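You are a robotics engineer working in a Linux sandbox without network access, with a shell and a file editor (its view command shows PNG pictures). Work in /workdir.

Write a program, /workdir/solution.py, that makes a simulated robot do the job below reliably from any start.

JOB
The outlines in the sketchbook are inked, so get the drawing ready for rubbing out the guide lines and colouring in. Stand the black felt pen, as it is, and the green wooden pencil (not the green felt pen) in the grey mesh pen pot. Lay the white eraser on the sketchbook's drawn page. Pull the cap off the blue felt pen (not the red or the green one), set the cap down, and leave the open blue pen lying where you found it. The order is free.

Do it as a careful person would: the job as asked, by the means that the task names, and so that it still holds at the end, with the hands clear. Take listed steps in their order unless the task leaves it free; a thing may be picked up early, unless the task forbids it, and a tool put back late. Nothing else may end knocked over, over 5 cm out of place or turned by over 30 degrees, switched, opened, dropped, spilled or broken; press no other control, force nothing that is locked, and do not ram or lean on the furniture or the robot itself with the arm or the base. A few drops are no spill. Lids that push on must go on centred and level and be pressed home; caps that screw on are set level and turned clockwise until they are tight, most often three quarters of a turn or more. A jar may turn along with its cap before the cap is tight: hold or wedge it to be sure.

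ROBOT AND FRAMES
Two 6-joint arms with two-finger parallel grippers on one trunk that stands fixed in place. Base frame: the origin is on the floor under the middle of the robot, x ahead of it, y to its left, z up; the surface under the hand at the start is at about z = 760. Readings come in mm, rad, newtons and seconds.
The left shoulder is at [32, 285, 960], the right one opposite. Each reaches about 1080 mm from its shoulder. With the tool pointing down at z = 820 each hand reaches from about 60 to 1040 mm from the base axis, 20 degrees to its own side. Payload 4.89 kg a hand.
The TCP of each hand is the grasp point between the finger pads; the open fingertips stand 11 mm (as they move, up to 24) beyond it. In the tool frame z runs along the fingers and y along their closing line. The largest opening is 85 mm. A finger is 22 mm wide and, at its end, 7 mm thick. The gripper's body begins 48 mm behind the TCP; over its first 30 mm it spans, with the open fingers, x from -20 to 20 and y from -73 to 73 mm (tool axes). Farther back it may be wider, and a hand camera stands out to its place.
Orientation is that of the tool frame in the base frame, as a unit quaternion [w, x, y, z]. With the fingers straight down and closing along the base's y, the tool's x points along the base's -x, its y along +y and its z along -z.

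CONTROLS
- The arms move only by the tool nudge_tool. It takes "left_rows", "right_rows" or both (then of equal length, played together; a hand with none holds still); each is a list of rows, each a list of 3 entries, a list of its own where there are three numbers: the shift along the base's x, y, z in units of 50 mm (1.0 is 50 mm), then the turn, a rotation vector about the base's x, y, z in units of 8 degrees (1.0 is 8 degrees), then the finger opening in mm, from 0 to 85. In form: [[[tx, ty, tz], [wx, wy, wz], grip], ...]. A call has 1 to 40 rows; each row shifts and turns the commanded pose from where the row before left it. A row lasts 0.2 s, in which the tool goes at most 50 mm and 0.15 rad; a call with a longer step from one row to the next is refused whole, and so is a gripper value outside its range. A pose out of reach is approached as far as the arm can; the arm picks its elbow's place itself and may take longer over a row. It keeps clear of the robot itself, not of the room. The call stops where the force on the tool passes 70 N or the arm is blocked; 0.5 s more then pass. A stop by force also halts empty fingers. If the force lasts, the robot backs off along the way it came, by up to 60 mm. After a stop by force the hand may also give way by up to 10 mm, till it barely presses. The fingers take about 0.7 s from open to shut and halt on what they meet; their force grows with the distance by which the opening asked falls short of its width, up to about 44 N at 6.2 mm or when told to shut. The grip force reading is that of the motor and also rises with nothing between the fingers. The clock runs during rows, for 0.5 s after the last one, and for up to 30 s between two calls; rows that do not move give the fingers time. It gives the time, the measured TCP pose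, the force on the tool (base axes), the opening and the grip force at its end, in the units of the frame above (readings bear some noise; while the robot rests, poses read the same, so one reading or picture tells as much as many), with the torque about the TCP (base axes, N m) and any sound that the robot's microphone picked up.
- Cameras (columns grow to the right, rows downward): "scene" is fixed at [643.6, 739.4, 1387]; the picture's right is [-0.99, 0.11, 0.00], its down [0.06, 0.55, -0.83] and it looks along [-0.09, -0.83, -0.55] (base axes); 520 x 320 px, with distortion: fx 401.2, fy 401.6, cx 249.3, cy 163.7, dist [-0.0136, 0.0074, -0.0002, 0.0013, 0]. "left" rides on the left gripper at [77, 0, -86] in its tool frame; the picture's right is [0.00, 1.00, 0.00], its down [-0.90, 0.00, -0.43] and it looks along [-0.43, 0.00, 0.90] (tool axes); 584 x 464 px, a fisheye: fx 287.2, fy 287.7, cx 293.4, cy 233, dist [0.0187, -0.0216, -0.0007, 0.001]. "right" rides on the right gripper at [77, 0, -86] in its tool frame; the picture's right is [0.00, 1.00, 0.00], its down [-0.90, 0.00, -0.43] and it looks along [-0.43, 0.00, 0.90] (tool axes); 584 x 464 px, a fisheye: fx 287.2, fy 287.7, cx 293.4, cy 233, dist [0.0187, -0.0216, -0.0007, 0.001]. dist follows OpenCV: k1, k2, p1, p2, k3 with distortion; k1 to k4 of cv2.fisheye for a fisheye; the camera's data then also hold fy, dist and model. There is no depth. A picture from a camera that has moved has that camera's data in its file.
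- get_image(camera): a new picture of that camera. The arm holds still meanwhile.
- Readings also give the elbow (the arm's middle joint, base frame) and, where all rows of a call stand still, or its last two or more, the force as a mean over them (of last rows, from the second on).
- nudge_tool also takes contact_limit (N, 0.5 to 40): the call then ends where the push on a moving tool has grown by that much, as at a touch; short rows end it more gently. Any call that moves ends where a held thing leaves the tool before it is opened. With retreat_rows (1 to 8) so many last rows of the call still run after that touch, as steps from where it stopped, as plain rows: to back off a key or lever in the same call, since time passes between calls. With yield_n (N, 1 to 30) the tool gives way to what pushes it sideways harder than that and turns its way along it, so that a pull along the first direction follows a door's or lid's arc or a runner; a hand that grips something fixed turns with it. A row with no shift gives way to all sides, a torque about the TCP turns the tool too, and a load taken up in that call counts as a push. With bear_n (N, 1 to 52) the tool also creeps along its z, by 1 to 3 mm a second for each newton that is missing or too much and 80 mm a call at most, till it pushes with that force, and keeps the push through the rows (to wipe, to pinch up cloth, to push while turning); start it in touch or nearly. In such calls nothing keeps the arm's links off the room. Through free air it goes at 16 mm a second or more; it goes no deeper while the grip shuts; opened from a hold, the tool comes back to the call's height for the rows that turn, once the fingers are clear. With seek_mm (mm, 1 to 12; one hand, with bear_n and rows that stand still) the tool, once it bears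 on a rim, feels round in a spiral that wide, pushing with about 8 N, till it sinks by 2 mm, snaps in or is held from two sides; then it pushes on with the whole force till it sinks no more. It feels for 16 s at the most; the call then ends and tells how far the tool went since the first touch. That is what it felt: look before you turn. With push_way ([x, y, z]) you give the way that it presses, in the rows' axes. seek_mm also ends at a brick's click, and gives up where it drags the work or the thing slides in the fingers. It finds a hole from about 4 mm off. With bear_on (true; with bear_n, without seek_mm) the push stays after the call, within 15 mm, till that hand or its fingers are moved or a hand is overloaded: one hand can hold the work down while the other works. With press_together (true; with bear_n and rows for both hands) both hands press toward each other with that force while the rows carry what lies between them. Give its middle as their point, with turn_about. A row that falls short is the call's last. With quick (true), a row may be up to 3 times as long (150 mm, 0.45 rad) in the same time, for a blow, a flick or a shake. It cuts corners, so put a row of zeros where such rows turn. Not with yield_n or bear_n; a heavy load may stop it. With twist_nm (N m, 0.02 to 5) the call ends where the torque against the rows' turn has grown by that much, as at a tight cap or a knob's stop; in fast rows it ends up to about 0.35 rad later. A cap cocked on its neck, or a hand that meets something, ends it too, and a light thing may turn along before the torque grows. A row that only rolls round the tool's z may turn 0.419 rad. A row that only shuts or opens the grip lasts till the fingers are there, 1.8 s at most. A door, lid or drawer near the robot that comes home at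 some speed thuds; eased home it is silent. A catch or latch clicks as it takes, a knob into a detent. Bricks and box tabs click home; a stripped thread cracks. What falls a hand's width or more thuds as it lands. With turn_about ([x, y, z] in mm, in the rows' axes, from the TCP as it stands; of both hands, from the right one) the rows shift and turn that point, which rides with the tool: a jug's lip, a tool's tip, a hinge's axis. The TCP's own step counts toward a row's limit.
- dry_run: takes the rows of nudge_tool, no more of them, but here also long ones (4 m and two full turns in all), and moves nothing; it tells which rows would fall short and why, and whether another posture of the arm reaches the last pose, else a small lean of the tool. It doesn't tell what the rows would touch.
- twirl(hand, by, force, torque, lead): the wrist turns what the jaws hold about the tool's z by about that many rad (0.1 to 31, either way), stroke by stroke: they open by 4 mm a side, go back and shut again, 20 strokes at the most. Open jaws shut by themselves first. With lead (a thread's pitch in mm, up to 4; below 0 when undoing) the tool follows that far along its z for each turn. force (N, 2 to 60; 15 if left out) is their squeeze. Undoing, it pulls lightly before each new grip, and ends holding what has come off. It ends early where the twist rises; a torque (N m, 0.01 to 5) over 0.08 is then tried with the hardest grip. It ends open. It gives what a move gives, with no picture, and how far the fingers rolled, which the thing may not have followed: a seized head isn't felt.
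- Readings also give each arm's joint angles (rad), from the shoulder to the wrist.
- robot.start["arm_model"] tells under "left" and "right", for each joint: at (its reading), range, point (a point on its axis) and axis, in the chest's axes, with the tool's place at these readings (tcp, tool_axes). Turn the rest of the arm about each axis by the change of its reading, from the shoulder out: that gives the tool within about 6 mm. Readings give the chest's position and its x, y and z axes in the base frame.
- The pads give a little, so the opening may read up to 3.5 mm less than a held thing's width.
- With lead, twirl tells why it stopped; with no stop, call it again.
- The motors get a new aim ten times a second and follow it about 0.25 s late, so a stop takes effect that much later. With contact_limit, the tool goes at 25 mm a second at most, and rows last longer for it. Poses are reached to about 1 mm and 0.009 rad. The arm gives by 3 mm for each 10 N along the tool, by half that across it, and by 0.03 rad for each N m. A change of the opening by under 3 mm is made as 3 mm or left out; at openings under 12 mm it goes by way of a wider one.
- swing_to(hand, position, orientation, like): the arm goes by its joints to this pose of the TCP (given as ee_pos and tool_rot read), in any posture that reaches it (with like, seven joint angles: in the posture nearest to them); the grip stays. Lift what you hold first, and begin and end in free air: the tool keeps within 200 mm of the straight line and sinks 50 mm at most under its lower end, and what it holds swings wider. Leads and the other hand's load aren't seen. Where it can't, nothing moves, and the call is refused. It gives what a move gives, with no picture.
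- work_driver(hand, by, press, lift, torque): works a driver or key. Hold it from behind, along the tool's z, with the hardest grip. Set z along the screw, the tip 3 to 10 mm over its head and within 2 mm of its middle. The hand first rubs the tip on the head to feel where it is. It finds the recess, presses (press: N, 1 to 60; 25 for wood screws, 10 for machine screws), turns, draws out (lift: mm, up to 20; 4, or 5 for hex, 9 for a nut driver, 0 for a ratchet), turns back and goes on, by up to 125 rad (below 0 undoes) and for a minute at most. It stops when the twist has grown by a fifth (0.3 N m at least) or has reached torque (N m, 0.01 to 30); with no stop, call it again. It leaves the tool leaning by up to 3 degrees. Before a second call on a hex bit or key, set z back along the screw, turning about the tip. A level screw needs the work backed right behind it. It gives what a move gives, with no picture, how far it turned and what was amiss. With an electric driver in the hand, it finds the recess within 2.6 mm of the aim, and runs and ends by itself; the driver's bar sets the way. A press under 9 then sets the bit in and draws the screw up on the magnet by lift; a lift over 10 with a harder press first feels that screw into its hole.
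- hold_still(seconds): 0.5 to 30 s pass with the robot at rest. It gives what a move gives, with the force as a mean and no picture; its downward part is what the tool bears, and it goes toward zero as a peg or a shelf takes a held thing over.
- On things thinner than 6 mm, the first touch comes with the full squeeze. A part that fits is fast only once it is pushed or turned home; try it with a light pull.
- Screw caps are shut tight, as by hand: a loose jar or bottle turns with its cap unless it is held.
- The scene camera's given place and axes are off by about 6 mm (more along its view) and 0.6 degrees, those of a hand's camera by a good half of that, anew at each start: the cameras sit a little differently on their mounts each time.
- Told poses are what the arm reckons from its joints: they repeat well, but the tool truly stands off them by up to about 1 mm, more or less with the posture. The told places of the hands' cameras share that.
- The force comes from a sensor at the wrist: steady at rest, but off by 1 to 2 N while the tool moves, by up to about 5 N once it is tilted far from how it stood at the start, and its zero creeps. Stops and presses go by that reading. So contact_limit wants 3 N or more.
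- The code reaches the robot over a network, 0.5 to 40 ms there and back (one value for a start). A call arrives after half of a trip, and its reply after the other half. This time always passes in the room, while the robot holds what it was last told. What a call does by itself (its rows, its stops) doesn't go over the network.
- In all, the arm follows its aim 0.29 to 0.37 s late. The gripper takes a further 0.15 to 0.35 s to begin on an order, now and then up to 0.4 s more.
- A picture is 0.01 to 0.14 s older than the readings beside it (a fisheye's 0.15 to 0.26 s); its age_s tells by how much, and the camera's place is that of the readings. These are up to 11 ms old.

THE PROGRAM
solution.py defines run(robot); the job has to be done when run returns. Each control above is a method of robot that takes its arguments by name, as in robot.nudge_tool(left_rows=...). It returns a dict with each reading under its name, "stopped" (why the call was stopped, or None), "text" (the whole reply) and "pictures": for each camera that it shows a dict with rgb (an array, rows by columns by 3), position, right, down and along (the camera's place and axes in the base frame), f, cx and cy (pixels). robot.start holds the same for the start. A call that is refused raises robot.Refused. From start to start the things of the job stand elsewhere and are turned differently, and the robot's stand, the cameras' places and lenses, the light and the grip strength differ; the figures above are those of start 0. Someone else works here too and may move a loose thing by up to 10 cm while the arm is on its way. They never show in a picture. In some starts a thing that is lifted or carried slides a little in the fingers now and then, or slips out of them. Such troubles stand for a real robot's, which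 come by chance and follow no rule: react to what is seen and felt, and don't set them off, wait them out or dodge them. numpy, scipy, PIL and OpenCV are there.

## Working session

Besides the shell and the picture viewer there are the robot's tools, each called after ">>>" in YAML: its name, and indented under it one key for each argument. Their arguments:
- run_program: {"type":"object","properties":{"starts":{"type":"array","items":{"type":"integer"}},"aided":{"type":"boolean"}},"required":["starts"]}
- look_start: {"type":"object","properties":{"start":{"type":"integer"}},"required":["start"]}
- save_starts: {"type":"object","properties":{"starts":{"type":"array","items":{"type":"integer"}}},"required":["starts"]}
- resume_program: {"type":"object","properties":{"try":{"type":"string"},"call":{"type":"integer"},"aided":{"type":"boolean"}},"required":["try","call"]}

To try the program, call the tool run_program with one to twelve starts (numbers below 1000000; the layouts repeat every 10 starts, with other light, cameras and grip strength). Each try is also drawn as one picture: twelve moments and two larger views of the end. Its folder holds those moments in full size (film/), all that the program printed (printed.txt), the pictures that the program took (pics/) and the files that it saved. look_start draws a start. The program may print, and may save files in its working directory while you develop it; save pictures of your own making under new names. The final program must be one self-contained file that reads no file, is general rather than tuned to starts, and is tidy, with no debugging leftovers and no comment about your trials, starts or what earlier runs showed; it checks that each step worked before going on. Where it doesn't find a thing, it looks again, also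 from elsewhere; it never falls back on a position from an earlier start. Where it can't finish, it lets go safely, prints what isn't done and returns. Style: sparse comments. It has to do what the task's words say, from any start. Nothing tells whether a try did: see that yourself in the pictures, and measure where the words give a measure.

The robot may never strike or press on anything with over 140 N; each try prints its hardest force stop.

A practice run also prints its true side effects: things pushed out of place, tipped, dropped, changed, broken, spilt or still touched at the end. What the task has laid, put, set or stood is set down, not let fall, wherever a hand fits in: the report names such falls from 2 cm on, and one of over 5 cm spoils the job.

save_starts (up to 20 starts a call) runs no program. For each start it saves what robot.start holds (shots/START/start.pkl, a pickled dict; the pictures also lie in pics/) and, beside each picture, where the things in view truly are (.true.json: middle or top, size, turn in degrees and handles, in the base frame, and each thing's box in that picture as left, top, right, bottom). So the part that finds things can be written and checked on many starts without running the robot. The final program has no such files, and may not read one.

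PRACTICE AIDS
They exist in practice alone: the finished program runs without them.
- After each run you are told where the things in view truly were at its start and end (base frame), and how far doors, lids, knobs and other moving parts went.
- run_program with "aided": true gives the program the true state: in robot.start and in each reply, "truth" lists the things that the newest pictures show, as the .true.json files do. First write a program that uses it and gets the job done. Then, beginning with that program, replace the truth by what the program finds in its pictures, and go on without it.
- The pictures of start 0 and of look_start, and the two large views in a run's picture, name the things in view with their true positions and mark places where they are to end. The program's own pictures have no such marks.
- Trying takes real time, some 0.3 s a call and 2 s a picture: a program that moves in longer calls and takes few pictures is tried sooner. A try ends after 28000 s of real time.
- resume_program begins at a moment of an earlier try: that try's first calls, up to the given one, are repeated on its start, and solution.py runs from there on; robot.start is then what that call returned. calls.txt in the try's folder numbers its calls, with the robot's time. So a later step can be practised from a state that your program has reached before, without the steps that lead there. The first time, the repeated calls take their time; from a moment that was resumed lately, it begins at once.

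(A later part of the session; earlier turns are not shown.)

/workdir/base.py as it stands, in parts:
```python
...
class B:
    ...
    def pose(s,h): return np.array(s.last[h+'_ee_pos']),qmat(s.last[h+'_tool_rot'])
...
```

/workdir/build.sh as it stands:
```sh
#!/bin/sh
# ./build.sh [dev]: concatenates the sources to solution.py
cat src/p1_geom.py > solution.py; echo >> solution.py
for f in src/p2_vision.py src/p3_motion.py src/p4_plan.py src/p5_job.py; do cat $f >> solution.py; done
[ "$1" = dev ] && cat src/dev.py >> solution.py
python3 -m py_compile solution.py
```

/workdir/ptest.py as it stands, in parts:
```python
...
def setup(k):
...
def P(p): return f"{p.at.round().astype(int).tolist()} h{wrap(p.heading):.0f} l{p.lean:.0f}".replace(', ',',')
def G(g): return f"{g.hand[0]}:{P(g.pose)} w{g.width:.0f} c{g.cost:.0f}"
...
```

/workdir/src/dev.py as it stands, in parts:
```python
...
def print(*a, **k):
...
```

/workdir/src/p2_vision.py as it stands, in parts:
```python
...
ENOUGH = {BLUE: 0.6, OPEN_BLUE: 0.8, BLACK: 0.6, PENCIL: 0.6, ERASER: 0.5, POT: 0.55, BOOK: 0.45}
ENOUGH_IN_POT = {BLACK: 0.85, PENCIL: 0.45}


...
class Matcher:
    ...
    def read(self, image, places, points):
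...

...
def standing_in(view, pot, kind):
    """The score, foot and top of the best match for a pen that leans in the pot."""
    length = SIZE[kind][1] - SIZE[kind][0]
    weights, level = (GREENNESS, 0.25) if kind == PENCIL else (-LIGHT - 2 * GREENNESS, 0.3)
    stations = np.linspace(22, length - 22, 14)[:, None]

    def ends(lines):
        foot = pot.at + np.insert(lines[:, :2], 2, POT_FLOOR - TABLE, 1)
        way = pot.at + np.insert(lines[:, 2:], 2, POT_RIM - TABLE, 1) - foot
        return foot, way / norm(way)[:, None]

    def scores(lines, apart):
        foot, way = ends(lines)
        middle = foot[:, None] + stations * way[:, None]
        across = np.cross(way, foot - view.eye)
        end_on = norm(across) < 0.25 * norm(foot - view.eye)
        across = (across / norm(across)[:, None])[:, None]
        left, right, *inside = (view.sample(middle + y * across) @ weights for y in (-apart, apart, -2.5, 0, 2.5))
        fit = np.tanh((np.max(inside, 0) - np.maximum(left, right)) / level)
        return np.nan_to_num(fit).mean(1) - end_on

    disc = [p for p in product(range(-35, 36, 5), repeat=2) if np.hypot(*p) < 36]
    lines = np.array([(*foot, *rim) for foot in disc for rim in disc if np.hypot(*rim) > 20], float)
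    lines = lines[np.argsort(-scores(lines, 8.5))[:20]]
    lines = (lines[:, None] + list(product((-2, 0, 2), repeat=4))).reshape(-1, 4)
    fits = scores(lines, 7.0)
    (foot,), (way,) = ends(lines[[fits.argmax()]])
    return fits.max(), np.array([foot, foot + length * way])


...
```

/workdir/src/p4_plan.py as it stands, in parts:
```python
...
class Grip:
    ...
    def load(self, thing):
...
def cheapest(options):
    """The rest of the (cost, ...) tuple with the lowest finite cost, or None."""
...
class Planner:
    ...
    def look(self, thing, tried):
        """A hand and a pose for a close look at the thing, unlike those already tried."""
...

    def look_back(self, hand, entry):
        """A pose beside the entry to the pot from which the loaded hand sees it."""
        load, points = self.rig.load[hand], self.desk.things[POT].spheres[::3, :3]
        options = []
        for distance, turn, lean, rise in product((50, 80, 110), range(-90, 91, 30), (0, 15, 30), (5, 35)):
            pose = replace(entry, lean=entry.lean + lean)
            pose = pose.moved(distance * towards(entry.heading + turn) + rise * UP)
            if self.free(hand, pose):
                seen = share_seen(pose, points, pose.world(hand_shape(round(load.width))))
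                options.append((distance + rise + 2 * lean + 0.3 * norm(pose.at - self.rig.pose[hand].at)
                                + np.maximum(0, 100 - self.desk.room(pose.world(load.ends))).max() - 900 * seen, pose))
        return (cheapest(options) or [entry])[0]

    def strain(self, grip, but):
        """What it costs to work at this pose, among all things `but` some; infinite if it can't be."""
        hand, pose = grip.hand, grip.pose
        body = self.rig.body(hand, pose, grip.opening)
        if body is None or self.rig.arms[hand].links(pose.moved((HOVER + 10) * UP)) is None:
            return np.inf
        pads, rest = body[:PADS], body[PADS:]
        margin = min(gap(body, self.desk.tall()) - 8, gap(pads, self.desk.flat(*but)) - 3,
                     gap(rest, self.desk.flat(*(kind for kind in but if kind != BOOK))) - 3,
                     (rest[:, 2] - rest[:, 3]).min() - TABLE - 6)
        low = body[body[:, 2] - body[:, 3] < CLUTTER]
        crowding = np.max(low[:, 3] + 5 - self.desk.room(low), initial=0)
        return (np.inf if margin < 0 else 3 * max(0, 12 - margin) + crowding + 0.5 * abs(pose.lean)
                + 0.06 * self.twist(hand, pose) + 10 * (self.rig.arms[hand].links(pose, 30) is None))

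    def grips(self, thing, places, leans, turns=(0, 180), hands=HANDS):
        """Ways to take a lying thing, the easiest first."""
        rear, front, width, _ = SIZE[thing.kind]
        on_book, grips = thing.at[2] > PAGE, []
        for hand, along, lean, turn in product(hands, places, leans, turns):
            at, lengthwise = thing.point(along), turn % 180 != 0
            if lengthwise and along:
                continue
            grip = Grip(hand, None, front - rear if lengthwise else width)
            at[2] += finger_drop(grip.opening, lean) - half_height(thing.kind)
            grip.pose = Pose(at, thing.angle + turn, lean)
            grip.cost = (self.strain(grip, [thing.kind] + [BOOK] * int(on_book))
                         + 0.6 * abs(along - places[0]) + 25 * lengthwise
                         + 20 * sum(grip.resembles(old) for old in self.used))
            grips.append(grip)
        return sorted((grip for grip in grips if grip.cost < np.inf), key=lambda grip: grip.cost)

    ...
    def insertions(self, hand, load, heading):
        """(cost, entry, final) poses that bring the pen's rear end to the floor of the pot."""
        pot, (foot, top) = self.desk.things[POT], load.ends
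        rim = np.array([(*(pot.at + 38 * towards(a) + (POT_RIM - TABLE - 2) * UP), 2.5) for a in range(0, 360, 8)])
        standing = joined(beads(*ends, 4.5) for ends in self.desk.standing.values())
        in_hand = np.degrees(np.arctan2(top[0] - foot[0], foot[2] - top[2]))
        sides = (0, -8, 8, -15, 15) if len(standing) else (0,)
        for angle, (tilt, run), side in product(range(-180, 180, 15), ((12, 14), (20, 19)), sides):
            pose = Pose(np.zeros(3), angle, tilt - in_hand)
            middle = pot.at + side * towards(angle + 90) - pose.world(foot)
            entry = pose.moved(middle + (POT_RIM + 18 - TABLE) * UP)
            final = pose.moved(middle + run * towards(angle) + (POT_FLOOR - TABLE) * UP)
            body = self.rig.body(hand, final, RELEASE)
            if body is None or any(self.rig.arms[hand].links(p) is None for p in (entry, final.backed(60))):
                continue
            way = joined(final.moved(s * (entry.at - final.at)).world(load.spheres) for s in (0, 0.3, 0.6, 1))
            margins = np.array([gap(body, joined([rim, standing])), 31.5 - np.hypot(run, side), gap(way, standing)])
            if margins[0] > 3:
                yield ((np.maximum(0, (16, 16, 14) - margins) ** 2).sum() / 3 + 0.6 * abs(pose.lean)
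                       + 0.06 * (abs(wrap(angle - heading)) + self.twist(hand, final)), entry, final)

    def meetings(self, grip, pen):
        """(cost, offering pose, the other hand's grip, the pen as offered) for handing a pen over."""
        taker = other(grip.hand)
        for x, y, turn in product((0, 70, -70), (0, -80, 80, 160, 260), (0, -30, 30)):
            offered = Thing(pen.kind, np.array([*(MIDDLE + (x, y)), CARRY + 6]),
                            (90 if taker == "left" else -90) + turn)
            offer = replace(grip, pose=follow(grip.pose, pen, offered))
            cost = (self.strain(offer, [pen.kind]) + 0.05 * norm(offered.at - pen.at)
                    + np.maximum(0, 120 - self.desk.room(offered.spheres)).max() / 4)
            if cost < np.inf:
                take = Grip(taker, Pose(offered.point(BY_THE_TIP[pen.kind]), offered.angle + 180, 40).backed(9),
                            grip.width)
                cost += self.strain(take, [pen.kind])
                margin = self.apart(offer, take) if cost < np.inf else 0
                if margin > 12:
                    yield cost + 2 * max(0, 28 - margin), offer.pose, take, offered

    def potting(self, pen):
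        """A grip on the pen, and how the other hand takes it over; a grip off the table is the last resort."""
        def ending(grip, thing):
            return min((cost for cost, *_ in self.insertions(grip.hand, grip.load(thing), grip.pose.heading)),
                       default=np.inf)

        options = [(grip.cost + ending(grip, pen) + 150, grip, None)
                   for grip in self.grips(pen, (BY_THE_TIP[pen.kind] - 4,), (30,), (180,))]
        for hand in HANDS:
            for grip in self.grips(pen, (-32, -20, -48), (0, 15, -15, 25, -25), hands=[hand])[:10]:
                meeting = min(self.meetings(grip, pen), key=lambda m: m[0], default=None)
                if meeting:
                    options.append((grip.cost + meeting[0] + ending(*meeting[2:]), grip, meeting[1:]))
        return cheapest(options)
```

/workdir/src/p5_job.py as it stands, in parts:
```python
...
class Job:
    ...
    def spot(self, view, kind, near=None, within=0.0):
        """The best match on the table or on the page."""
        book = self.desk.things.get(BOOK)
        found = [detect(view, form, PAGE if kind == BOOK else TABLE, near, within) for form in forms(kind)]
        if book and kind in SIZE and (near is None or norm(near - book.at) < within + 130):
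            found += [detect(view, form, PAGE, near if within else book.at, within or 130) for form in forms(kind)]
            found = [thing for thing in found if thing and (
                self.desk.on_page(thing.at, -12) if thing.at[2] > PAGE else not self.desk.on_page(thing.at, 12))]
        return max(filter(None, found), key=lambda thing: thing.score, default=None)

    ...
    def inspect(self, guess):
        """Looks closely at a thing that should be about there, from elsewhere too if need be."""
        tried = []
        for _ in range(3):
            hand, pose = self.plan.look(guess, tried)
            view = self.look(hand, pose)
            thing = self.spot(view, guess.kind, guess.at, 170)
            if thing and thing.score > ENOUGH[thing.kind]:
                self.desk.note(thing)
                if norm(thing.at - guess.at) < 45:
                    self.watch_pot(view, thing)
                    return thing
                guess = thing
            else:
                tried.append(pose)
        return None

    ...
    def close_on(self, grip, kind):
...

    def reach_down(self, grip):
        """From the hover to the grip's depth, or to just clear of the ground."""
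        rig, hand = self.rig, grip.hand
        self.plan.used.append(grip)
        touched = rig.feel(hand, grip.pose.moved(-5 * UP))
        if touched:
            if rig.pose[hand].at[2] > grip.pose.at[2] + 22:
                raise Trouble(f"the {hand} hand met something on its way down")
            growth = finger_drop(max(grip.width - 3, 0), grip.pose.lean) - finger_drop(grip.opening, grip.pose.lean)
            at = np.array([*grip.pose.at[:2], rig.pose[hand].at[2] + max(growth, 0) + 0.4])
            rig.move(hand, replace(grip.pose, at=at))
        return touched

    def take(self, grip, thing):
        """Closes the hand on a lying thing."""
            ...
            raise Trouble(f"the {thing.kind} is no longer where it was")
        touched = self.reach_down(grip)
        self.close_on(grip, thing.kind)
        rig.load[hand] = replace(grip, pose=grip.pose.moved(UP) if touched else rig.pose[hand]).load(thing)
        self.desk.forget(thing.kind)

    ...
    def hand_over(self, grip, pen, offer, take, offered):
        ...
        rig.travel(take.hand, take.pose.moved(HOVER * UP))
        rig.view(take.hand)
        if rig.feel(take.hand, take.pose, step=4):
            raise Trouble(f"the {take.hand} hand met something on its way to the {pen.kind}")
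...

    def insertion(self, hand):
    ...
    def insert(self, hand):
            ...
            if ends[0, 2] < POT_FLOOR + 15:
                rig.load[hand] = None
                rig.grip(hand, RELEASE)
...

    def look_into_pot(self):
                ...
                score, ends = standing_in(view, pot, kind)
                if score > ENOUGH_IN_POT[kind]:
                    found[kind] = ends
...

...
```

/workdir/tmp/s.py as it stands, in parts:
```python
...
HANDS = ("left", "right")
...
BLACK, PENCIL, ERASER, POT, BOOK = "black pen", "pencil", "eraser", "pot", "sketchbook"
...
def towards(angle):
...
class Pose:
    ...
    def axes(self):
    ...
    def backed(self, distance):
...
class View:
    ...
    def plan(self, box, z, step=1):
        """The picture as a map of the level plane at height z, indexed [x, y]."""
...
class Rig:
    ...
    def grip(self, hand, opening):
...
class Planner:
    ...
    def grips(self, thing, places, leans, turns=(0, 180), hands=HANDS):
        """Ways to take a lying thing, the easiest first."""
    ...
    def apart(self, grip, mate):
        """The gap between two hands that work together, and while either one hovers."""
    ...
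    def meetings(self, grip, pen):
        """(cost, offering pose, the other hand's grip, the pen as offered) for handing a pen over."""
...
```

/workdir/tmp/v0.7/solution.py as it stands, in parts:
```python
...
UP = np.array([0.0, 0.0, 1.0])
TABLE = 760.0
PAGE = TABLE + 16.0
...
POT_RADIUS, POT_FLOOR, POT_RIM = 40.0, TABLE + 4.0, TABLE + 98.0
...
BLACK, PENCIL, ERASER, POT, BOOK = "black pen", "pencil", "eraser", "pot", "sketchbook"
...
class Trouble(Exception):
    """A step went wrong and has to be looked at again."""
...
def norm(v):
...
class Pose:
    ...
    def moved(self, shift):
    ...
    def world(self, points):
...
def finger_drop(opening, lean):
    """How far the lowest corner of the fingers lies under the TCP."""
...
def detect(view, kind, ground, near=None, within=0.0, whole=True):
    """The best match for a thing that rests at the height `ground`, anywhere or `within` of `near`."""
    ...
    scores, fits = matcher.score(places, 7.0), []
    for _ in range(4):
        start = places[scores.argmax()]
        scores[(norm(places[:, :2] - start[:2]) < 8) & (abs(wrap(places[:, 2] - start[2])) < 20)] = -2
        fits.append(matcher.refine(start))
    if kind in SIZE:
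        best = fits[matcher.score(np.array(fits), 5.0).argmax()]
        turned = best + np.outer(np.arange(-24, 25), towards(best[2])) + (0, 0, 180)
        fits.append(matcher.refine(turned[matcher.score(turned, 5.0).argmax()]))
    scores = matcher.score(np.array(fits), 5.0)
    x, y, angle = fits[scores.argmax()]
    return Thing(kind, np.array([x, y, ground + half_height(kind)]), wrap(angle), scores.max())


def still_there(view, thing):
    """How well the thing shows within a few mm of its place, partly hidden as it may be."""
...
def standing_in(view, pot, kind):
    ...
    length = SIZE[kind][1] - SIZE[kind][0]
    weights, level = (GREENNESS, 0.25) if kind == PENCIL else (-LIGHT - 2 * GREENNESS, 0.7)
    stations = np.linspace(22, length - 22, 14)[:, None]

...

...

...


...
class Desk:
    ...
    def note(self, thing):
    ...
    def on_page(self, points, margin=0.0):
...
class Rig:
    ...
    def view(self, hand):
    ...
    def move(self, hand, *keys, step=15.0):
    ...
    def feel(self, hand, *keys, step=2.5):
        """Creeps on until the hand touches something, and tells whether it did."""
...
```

View /workdir/tmp/m.png

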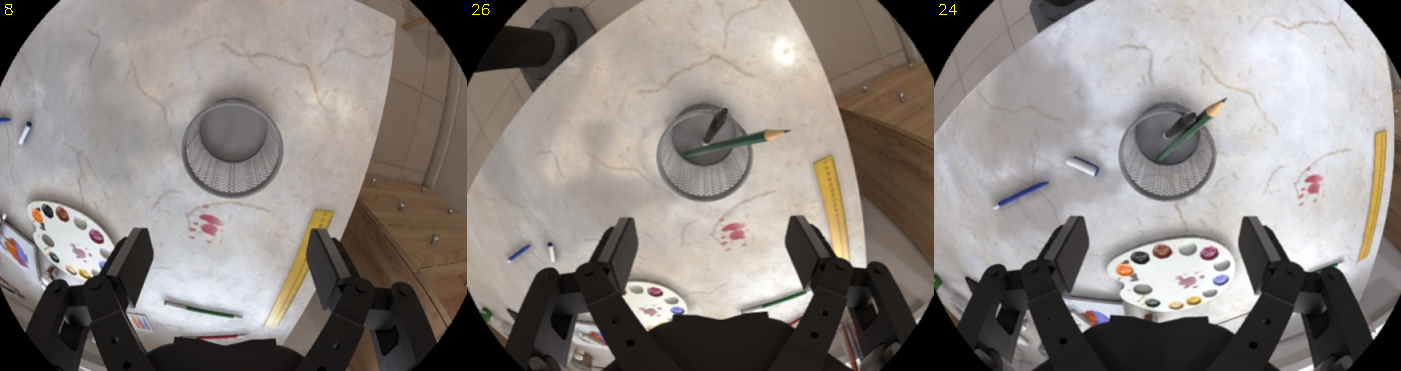

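```bash
cd /workdir; export PYTHONPATH=$PYTHONPATH:/workdir; cp -r src src_v006; cat > sub.py <<'E'
def sub(f,*pairs):
    s=open('/workdir/src/'+f).read()
    for a,b in pairs:
        assert s.count(a)==1,(f,a,s.count(a))
        s=s.replace(a,b)
    open('/workdir/src/'+f,'w').write(s)
def cut(f,a,b,new):
    s=open('/workdir/src/'+f).read();i=s.index(a);j=s.index(b,i)
    open('/workdir/src/'+f,'w').write(s[:i]+new+s[j:])
E
python3 - <<'E'
from sub import *
sub('p2_vision.py',("GREENNESS, 0.3)\n    stations","GREENNESS, 0.7)\n    stations"),("\nENOUGH_IN_POT = {BLACK: 0.85, PENCIL: 0.45}",""))
sub('p4_plan.py',("in_hand = np.degrees(np.arctan2(top[0] - foot[0], foot[2] - top[2]))","upright = np.degrees(np.arctan2(foot[0] - top[0], foot[2] - top[2]))"),
("angle, tilt - in_hand)","angle, upright - tilt)"),("middle + run * towards(angle)","middle - run * towards(angle)"),
("offered.angle + 180, 40).backed(9),\n                            grip.width)","offered.angle, -40).backed(9), grip.width)"),
("(30,), (180,))]","(-30,), (0,))]"))
cut('p4_plan.py',"    def look_back","    def strain","")
sub('p5_job.py',("ENOUGH_IN_POT[kind]","0.58"))
E
./build.sh; cat ptest.py; (python3 ptest.py 0 1 2 3 4 | grep -v -E '^ cap|eraser' > tmp/a.txt &  python3 ptest.py 5 6 7 8 9 | grep -v -E '^ cap|eraser' > tmp/b.txt; wait); cat tmp/a.txt tmp/b.txt | cut -c1-170
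```

```text
import pickle,sys,time,numpy as np
from solution import *
from vtest import truth_of,spheres
class Mock:
    def __init__(s,k): s.start=pickle.load(open(f'shots/{k}/start.pkl','rb'))
def setup(k):
    D=pickle.load(open(f'runs/003_start{k}/data.pkl','rb'));tr=truth_of(D['truth']);j=Job(Mock(k))
    for x in D['shots'][:5]: j.desk.chart(View(x['pic'],spheres(x['state'],D['model'])))
    for kind,(c,a) in tr.items():
        z={BLUE:764.8,BLACK:780.5,PENCIL:763.5,ERASER:766,POT:760,BOOK:776}[kind]
        j.desk.note(Thing(kind,np.array([c[0],c[1],z],float),wrap(a)))
    return j
def P(p): return f"{p.at.round().astype(int).tolist()} h{wrap(p.heading):.0f} l{p.lean:.0f}".replace(', ',',')
def G(g): return f"{g.hand[0]}:{P(g.pose)} w{g.width:.0f} c{g.cost:.0f}"
if __name__=='__main__':
  for k in map(int,sys.argv[1:]):
    j=setup(k);T=j.desk.things;t=time.time()
    def lap():
        global t; d=time.time()-t;t=time.time();return f'[{d:.1f}s]'
    print('==',k,'pot',T[POT].at[:2])
    r=j.plan.uncapping(T[BLUE]);print(' cap',r and (G(r[0]),(r[1].at-T[BLUE].at).round().tolist(),G(r[2])),lap())
    for kind in (BLACK,PENCIL):
        r=j.plan.potting(T[kind])
        if not r:
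            g,p=j.plan.shifting(T[kind],j.plan.table_spots(T[kind],MIDDLE,(0,-T[kind].angle)));print('  relay',G(g),P(p));j.desk.note(g.load(T[kind]).lying(p));r=j.plan.potting(T[kind])
        g,m=r;h=m[1] if m else g;load=h.load(m[2] if m else T[kind])
        c,e,f=min(j.plan.insertions(h.hand,load,h.pose.heading),key=lambda x:x[0])
        print(' ',kind,G(g),m and (P(m[0]),G(m[1])),'->',P(f),round(c),lap())
        j.desk.standing[kind]=f.world(load.ends);del T[kind]
        if kind==BLACK:
            r=j.plan.shifting(T[ERASER],j.plan.page_spots());print('  eraser',r and (G(r[0]),P(r[1]),T[BOOK].offset(r[1].at).round()),lap())
== 0 pot [625. 204.]
  black pen l:[835,-74,801] h-47 l15 w9 c19 ('[596,-28,820] h-60 l15', 'r:[643,-111,807] h-60 l-40 w9 c0') -> [628,206,881] h30 l38 34 [1.6s]
  pencil l:[506,-400,785] h-180 l-30 w7 c22 None -> [629,194,897] h-120 l40 156 [0.9s]
== 1 pot [664. 430.]
  black pen r:[846,-86,801] h-47 l25 w9 c17 ('[604,-98,821] h60 l25', 'l:[643,-29,807] h60 l-40 w9 c0') -> [668,431,881] h15 l38 30 [1.7s]
  pencil l:[506,-400,785] h-180 l-30 w7 c22 None -> [660,439,897] h165 l40 156 [1.0s]
== 2 pot [652. 204.]
  black pen l:[885,-24,801] h-47 l15 w9 c19 ('[666,52,820] h-60 l15', 'r:[713,-31,807] h-60 l-40 w9 c0') -> [655,206,881] h30 l38 34 [1.7s]
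  pencil l:[556,-350,785] h-180 l-30 w7 c22 None -> [656,194,897] h-120 l40 156 [1.3s]
== 3 pot [848. 423.]
  black pen r:[896,-36,801] h-47 l25 w9 c17 ('[620,-22,821] h90 l25', 'l:[620,57,807] h90 l-40 w9 c0') -> [852,424,881] h15 l38 32 [1.9s]
  pencil l:[556,-350,785] h-180 l-30 w7 c22 None -> [861,413,897] h-105 l40 166 [1.4s]
== 4 pot [619. 275.]
  black pen l:[885,26,801] h-47 l15 w9 c19 ('[666,52,820] h-60 l15', 'r:[713,-31,807] h-60 l-40 w9 c0') -> [622,277,881] h30 l38 34 [1.0s]
  pencil l:[556,-300,785] h-180 l-30 w7 c23 None -> [623,265,897] h-120 l40 157 [1.8s]
== 5 pot [818. 474.]
  relay l:[918,-9,801] h-47 l15 w9 c19 [620,-150,785] h-47 l15
  black pen r:[598,-127,785] h-47 l15 w9 c12 ('[674,-98,820] h60 l15', 'l:[713,-29,807] h60 l-40 w9 c0') -> [822,475,881] h15 l38 30 [2.8s]
  pencil l:[556,-300,785] h-180 l-30 w7 c23 None -> [831,464,897] h-105 l40 166 [1.7s]
== 6 pot [617. 471.]
  black pen r:[846,-36,801] h-47 l25 w9 c17 ('[604,-98,821] h60 l25', 'l:[643,-29,807] h60 l-40 w9 c0') -> [620,473,881] h30 l38 30 [1.7s]
  pencil l:[506,-350,785] h-180 l-30 w7 c22 None -> [621,461,897] h-120 l40 158 [1.7s]
== 7 pot [730. 505.]
  relay l:[968,-9,801] h-47 l35 w9 c20 [645,-150,785] h-47 l35
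  black pen r:[623,-127,785] h-47 l15 w9 c12 ('[674,-178,820] h60 l15', 'l:[713,-109,807] h60 l-40 w9 c0') -> [733,507,881] h30 l38 30 [2.6s]
  pencil l:[606,-300,785] h-180 l-30 w7 c23 None -> [734,495,897] h-120 l40 158 [1.7s]
== 8 pot [661. 543.]
  black pen r:[896,-36,801] h-47 l25 w9 c17 ('[674,-98,821] h60 l25', 'l:[713,-29,807] h60 l-40 w9 c0') -> [664,545,881] h30 l38 30 [1.9s]
  pencil l:[556,-350,785] h-180 l-30 w7 c22 None -> [655,551,897] h-180 l40 155 [1.4s]
== 9 pot [718. 476.]
  black pen r:[885,-74,801] h-47 l15 w9 c21 ('[666,-112,820] h60 l15', 'l:[713,-29,807] h60 l-40 w9 c0') -> [722,477,881] h15 l38 30 [1.8s]
  pencil l:[556,-400,785] h-180 l-30 w7 c32 None -> [714,485,897] h165 l40 155 [1.2s]
```

```bash
cd /workdir; export PYTHONPATH=$PYTHONPATH:/workdir; cat > tmp/m1.py <<'E'
from ptest import *
j=setup(0);T=j.desk.things;pen=T[PENCIL]
for g in j.plan.grips(pen,(-32,-48),(15,25,-15,-25,-35),hands=['right']):
    m=min(j.plan.meetings(g,pen),key=lambda m:m[0],default=None)
    print(G(g),m and (round(m[0]),P(m[1]),G(m[2]),round(j.plan.apart(replace(g,pose=m[1]),m[2]))))
print(j.rig.arms['left'].roll_limit, j.rig.arms['right'].roll_limit)
E
python3 tmp/m1.py
```

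```text
r:[587,-400,785] h0 l-15 w7 c8 None
r:[587,-400,785] h0 l15 w7 c8 None
r:[587,-400,785] h0 l-25 w7 c13 None
r:[587,-400,785] h0 l25 w7 c13 None
r:[587,-400,785] h-180 l-15 w7 c17 None
r:[603,-400,785] h0 l-15 w7 c18 None
r:[603,-400,785] h0 l15 w7 c18 None
r:[587,-400,785] h0 l-35 w7 c18 (58, '[620,-262,821] h-90 l-35', 'l:[620,-171,807] h90 l-40 w7 c0', 32)
r:[587,-400,785] h-180 l-25 w7 c22 None
r:[603,-400,785] h0 l-25 w7 c23 (59, '[620,-278,822] h-90 l-25', 'l:[620,-171,807] h90 l-40 w7 c0', 25)
r:[603,-400,785] h0 l25 w7 c23 None
r:[603,-400,785] h-180 l-15 w7 c27 None
r:[603,-400,785] h0 l-35 w7 c28 (58, '[620,-278,821] h-90 l-35', 'l:[620,-171,807] h90 l-40 w7 c0', 47)
r:[603,-400,785] h-180 l-25 w7 c32 None
167.00021824019274 167.00021824019274
```

```bash
cd /workdir; export PYTHONPATH=$PYTHONPATH:/workdir; python3 - <<'E'
from sub import *
cut('p4_plan.py',"        for hand in HANDS:\n            for grip in self.grips(pen, (-32","        return cheapest(options)",'''        for grip in self.grips(pen, (-32, -48), (15, 25, 35, -15, -25, -35)):
            if grip.pose.axes[:, 2] @ towards(pen.angle) > 0:
                meeting = min(self.meetings(grip, pen), key=lambda m: m[0], default=None)
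                if meeting:
                    options.append((grip.cost + meeting[0] + ending(*meeting[2:]), grip, meeting[1:]))
''')
E
./build.sh; (python3 ptest.py 0 1 2 3 4 | grep -v -E '^ cap|eraser' > tmp/a.txt &  python3 ptest.py 5 6 7 8 9 | grep -v -E '^ cap|eraser' > tmp/b.txt; wait); cat tmp/a.txt tmp/b.txt | cut -c1-170
```

```text
== 0 pot [625. 204.]
  black pen l:[835,-74,801] h-47 l15 w9 c19 ('[596,-28,820] h-60 l15', 'r:[643,-111,807] h-60 l-40 w9 c0') -> [628,206,881] h30 l38 34 [1.8s]
  pencil r:[587,-400,785] h0 l-35 w7 c18 ('[620,-262,821] h-90 l-35', 'l:[620,-171,807] h90 l-40 w7 c0') -> [612,179,901] h-150 l30 76 [0.9s]
== 1 pot [664. 430.]
  black pen r:[835,-74,801] h-47 l15 w9 c21 ('[596,-112,820] h60 l15', 'l:[643,-29,807] h60 l-40 w9 c0') -> [668,431,881] h15 l38 30 [2.3s]
  pencil r:[587,-400,785] h0 l-35 w7 c18 ('[620,-262,821] h-90 l-35', 'l:[620,-171,807] h90 l-40 w7 c0') -> [645,451,901] h165 l30 83 [1.1s]
== 2 pot [652. 204.]
  black pen l:[885,-24,801] h-47 l15 w9 c19 ('[666,52,820] h-60 l15', 'r:[713,-31,807] h-60 l-40 w9 c0') -> [655,206,881] h30 l38 34 [1.9s]
  pencil r:[637,-350,785] h0 l-35 w7 c18 ('[620,-262,821] h-90 l-35', 'l:[620,-171,807] h90 l-40 w7 c0') -> [639,179,901] h-150 l30 76 [0.9s]
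== 3 pot [848. 423.]
  black pen r:[896,-36,801] h-47 l25 w9 c17 ('[620,-22,821] h90 l25', 'l:[620,57,807] h90 l-40 w9 c0') -> [852,424,881] h15 l38 32 [2.1s]
  pencil r:[637,-350,785] h0 l-35 w7 c18 ('[620,-262,821] h-90 l-35', 'l:[620,-171,807] h90 l-40 w7 c0') -> [823,410,901] h-120 l30 96 [0.9s]
== 4 pot [619. 275.]
  black pen l:[885,26,801] h-47 l15 w9 c19 ('[666,52,820] h-60 l15', 'r:[713,-31,807] h-60 l-40 w9 c0') -> [622,277,881] h30 l38 34 [1.1s]
  pencil r:[637,-300,785] h0 l-35 w7 c18 ('[620,-262,821] h-90 l-35', 'l:[620,-171,807] h90 l-40 w7 c0') -> [606,250,901] h-150 l30 76 [1.0s]
== 5 pot [818. 474.]
  relay l:[918,-9,801] h-47 l15 w9 c19 [620,-150,785] h-47 l15
  black pen r:[587,-115,785] h-47 l15 w9 c21 ('[666,-112,820] h60 l15', 'l:[713,-29,807] h60 l-40 w9 c0') -> [822,475,881] h15 l38 30 [2.6s]
  pencil r:[637,-300,785] h0 l-35 w7 c18 ('[620,-262,821] h-90 l-35', 'l:[620,-171,807] h90 l-40 w7 c0') -> [791,468,901] h-135 l30 87 [1.0s]
== 6 pot [617. 471.]
  black pen r:[835,-24,801] h-47 l15 w9 c21 ('[596,-112,820] h60 l15', 'l:[643,-29,807] h60 l-40 w9 c0') -> [620,473,881] h30 l38 30 [2.3s]
  pencil r:[587,-350,785] h0 l-35 w7 c18 ('[620,-262,821] h-90 l-35', 'l:[620,-171,807] h90 l-40 w7 c0') -> [611,444,901] h-135 l30 81 [1.1s]
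== 7 pot [730. 505.]
  relay l:[968,-9,801] h-47 l35 w9 c20 [645,-150,785] h-47 l35
  black pen r:[612,-115,785] h-47 l15 w9 c21 ('[666,-192,820] h60 l15', 'l:[713,-109,807] h60 l-40 w9 c0') -> [733,507,881] h30 l38 30 [3.3s]
  pencil r:[687,-300,785] h0 l-35 w7 c18 ('[690,-262,821] h-90 l-35', 'l:[690,-171,807] h90 l-40 w7 c0') -> [724,478,901] h-135 l30 81 [1.0s]
== 8 pot [661. 543.]
  black pen r:[896,-36,801] h-47 l25 w9 c17 ('[674,-98,821] h60 l25', 'l:[713,-29,807] h60 l-40 w9 c0') -> [664,545,881] h30 l38 30 [2.0s]
  pencil r:[637,-350,785] h0 l-35 w7 c18 ('[620,-262,821] h-90 l-35', 'l:[620,-171,807] h90 l-40 w7 c0') -> [655,516,901] h-135 l30 81 [1.0s]
== 9 pot [718. 476.]
  black pen r:[885,-74,801] h-47 l15 w9 c21 ('[666,-112,820] h60 l15', 'l:[713,-29,807] h60 l-40 w9 c0') -> [722,477,881] h15 l38 30 [1.9s]
  pencil r:[637,-400,785] h0 l-35 w7 c18 ('[620,-262,821] h-90 l-35', 'l:[620,-171,807] h90 l-40 w7 c0') -> [694,491,901] h-180 l30 79 [1.0s]
```

```bash
cd /workdir; export PYTHONPATH=$PYTHONPATH:/workdir; python3 - <<'E'
from sub import *
sub('p4_plan.py',("+ 0.6 * abs(along - places[0]) + 25 * lengthwise\n","+ 0.6 * abs(along - places[0]) + 25 * lengthwise + 1.5 * max(0, abs(lean) - 25)\n"))
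sub('p5_job.py',("        rig.view(take.hand)\n",""),
("self.desk.on_page(thing.at, -12) if thing.at[2] > PAGE else not self.desk.on_page(thing.at, 12))]","self.desk.on_page(thing.at, -4) if thing.at[2] > PAGE else not self.desk.on_page(thing.at, 4))]"))
cut('p5_job.py',"    def reach_down","    def take",'''    def reach_down(self, grip):
        """From the hover to just clear of the ground; gives the grip as it then sits on the thing."""
        rig, hand, lean = self.rig, grip.hand, grip.pose.lean
        self.plan.used.append(grip)
        if not rig.feel(hand, grip.pose.moved(-5 * UP)):
            return replace(grip, pose=rig.pose[hand])
        height = rig.pose[hand].at[2] - grip.pose.at[2]
        if height > 22:
            raise Trouble(f"the {hand} hand met something on its way down")
        growth = finger_drop(grip.width - 3, lean) - finger_drop(grip.opening, lean) + 0.4
        rig.move(hand, grip.pose.moved((height + growth) * UP))
        return replace(grip, pose=grip.pose.moved(growth * UP))

''')
sub('p5_job.py',('''        touched = self.reach_down(grip)
        self.close_on(grip, thing.kind)
        rig.load[hand] = replace(grip, pose=grip.pose.moved(UP) if touched else rig.pose[hand]).load(thing)
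''','''        grip = self.reach_down(grip)
        self.close_on(grip, thing.kind)
        rig.load[hand] = grip.load(thing)
'''))
cut('p5_job.py',"        for _ in range(3):\n            view = self.look(hand, self.plan.look_back","                rig.load[hand] = None",'''        for _ in range(4):
            entry, final = self.insertion(hand)
            expected = self.desk.things[POT]
            pot = detect(self.look(hand, entry), POT, TABLE, expected.at, 130, whole=False)
            if not pot or pot.score < 0.3:
                raise Trouble("the pot is no longer where it was")
            self.desk.note(pot)
            if norm(pot.at - expected.at) > 12:
                continue
            entry, final = (pose.moved(pot.at - expected.at) for pose in (entry, final))
            rig.feel(hand, entry, final.moved(-6 * UP), step=3.5)
            ends = rig.pose[hand].world(load.ends)
            if ends[0, 2] < POT_FLOOR + 25 and still_there(rig.view(hand), pot) > -2:
''')
E
./build.sh dev; python3 -c "
from solution import *
for w in (7,9,13,22,62): print(w,finger_drop(w-3,25)-finger_drop(w+22,25))"; rm -f log.txt
```

```text
7 0.5456832660566739
9 0.7448655503478534
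13 1.1455181793841867
22 2.065424164913413
62 7.08920697984961
```

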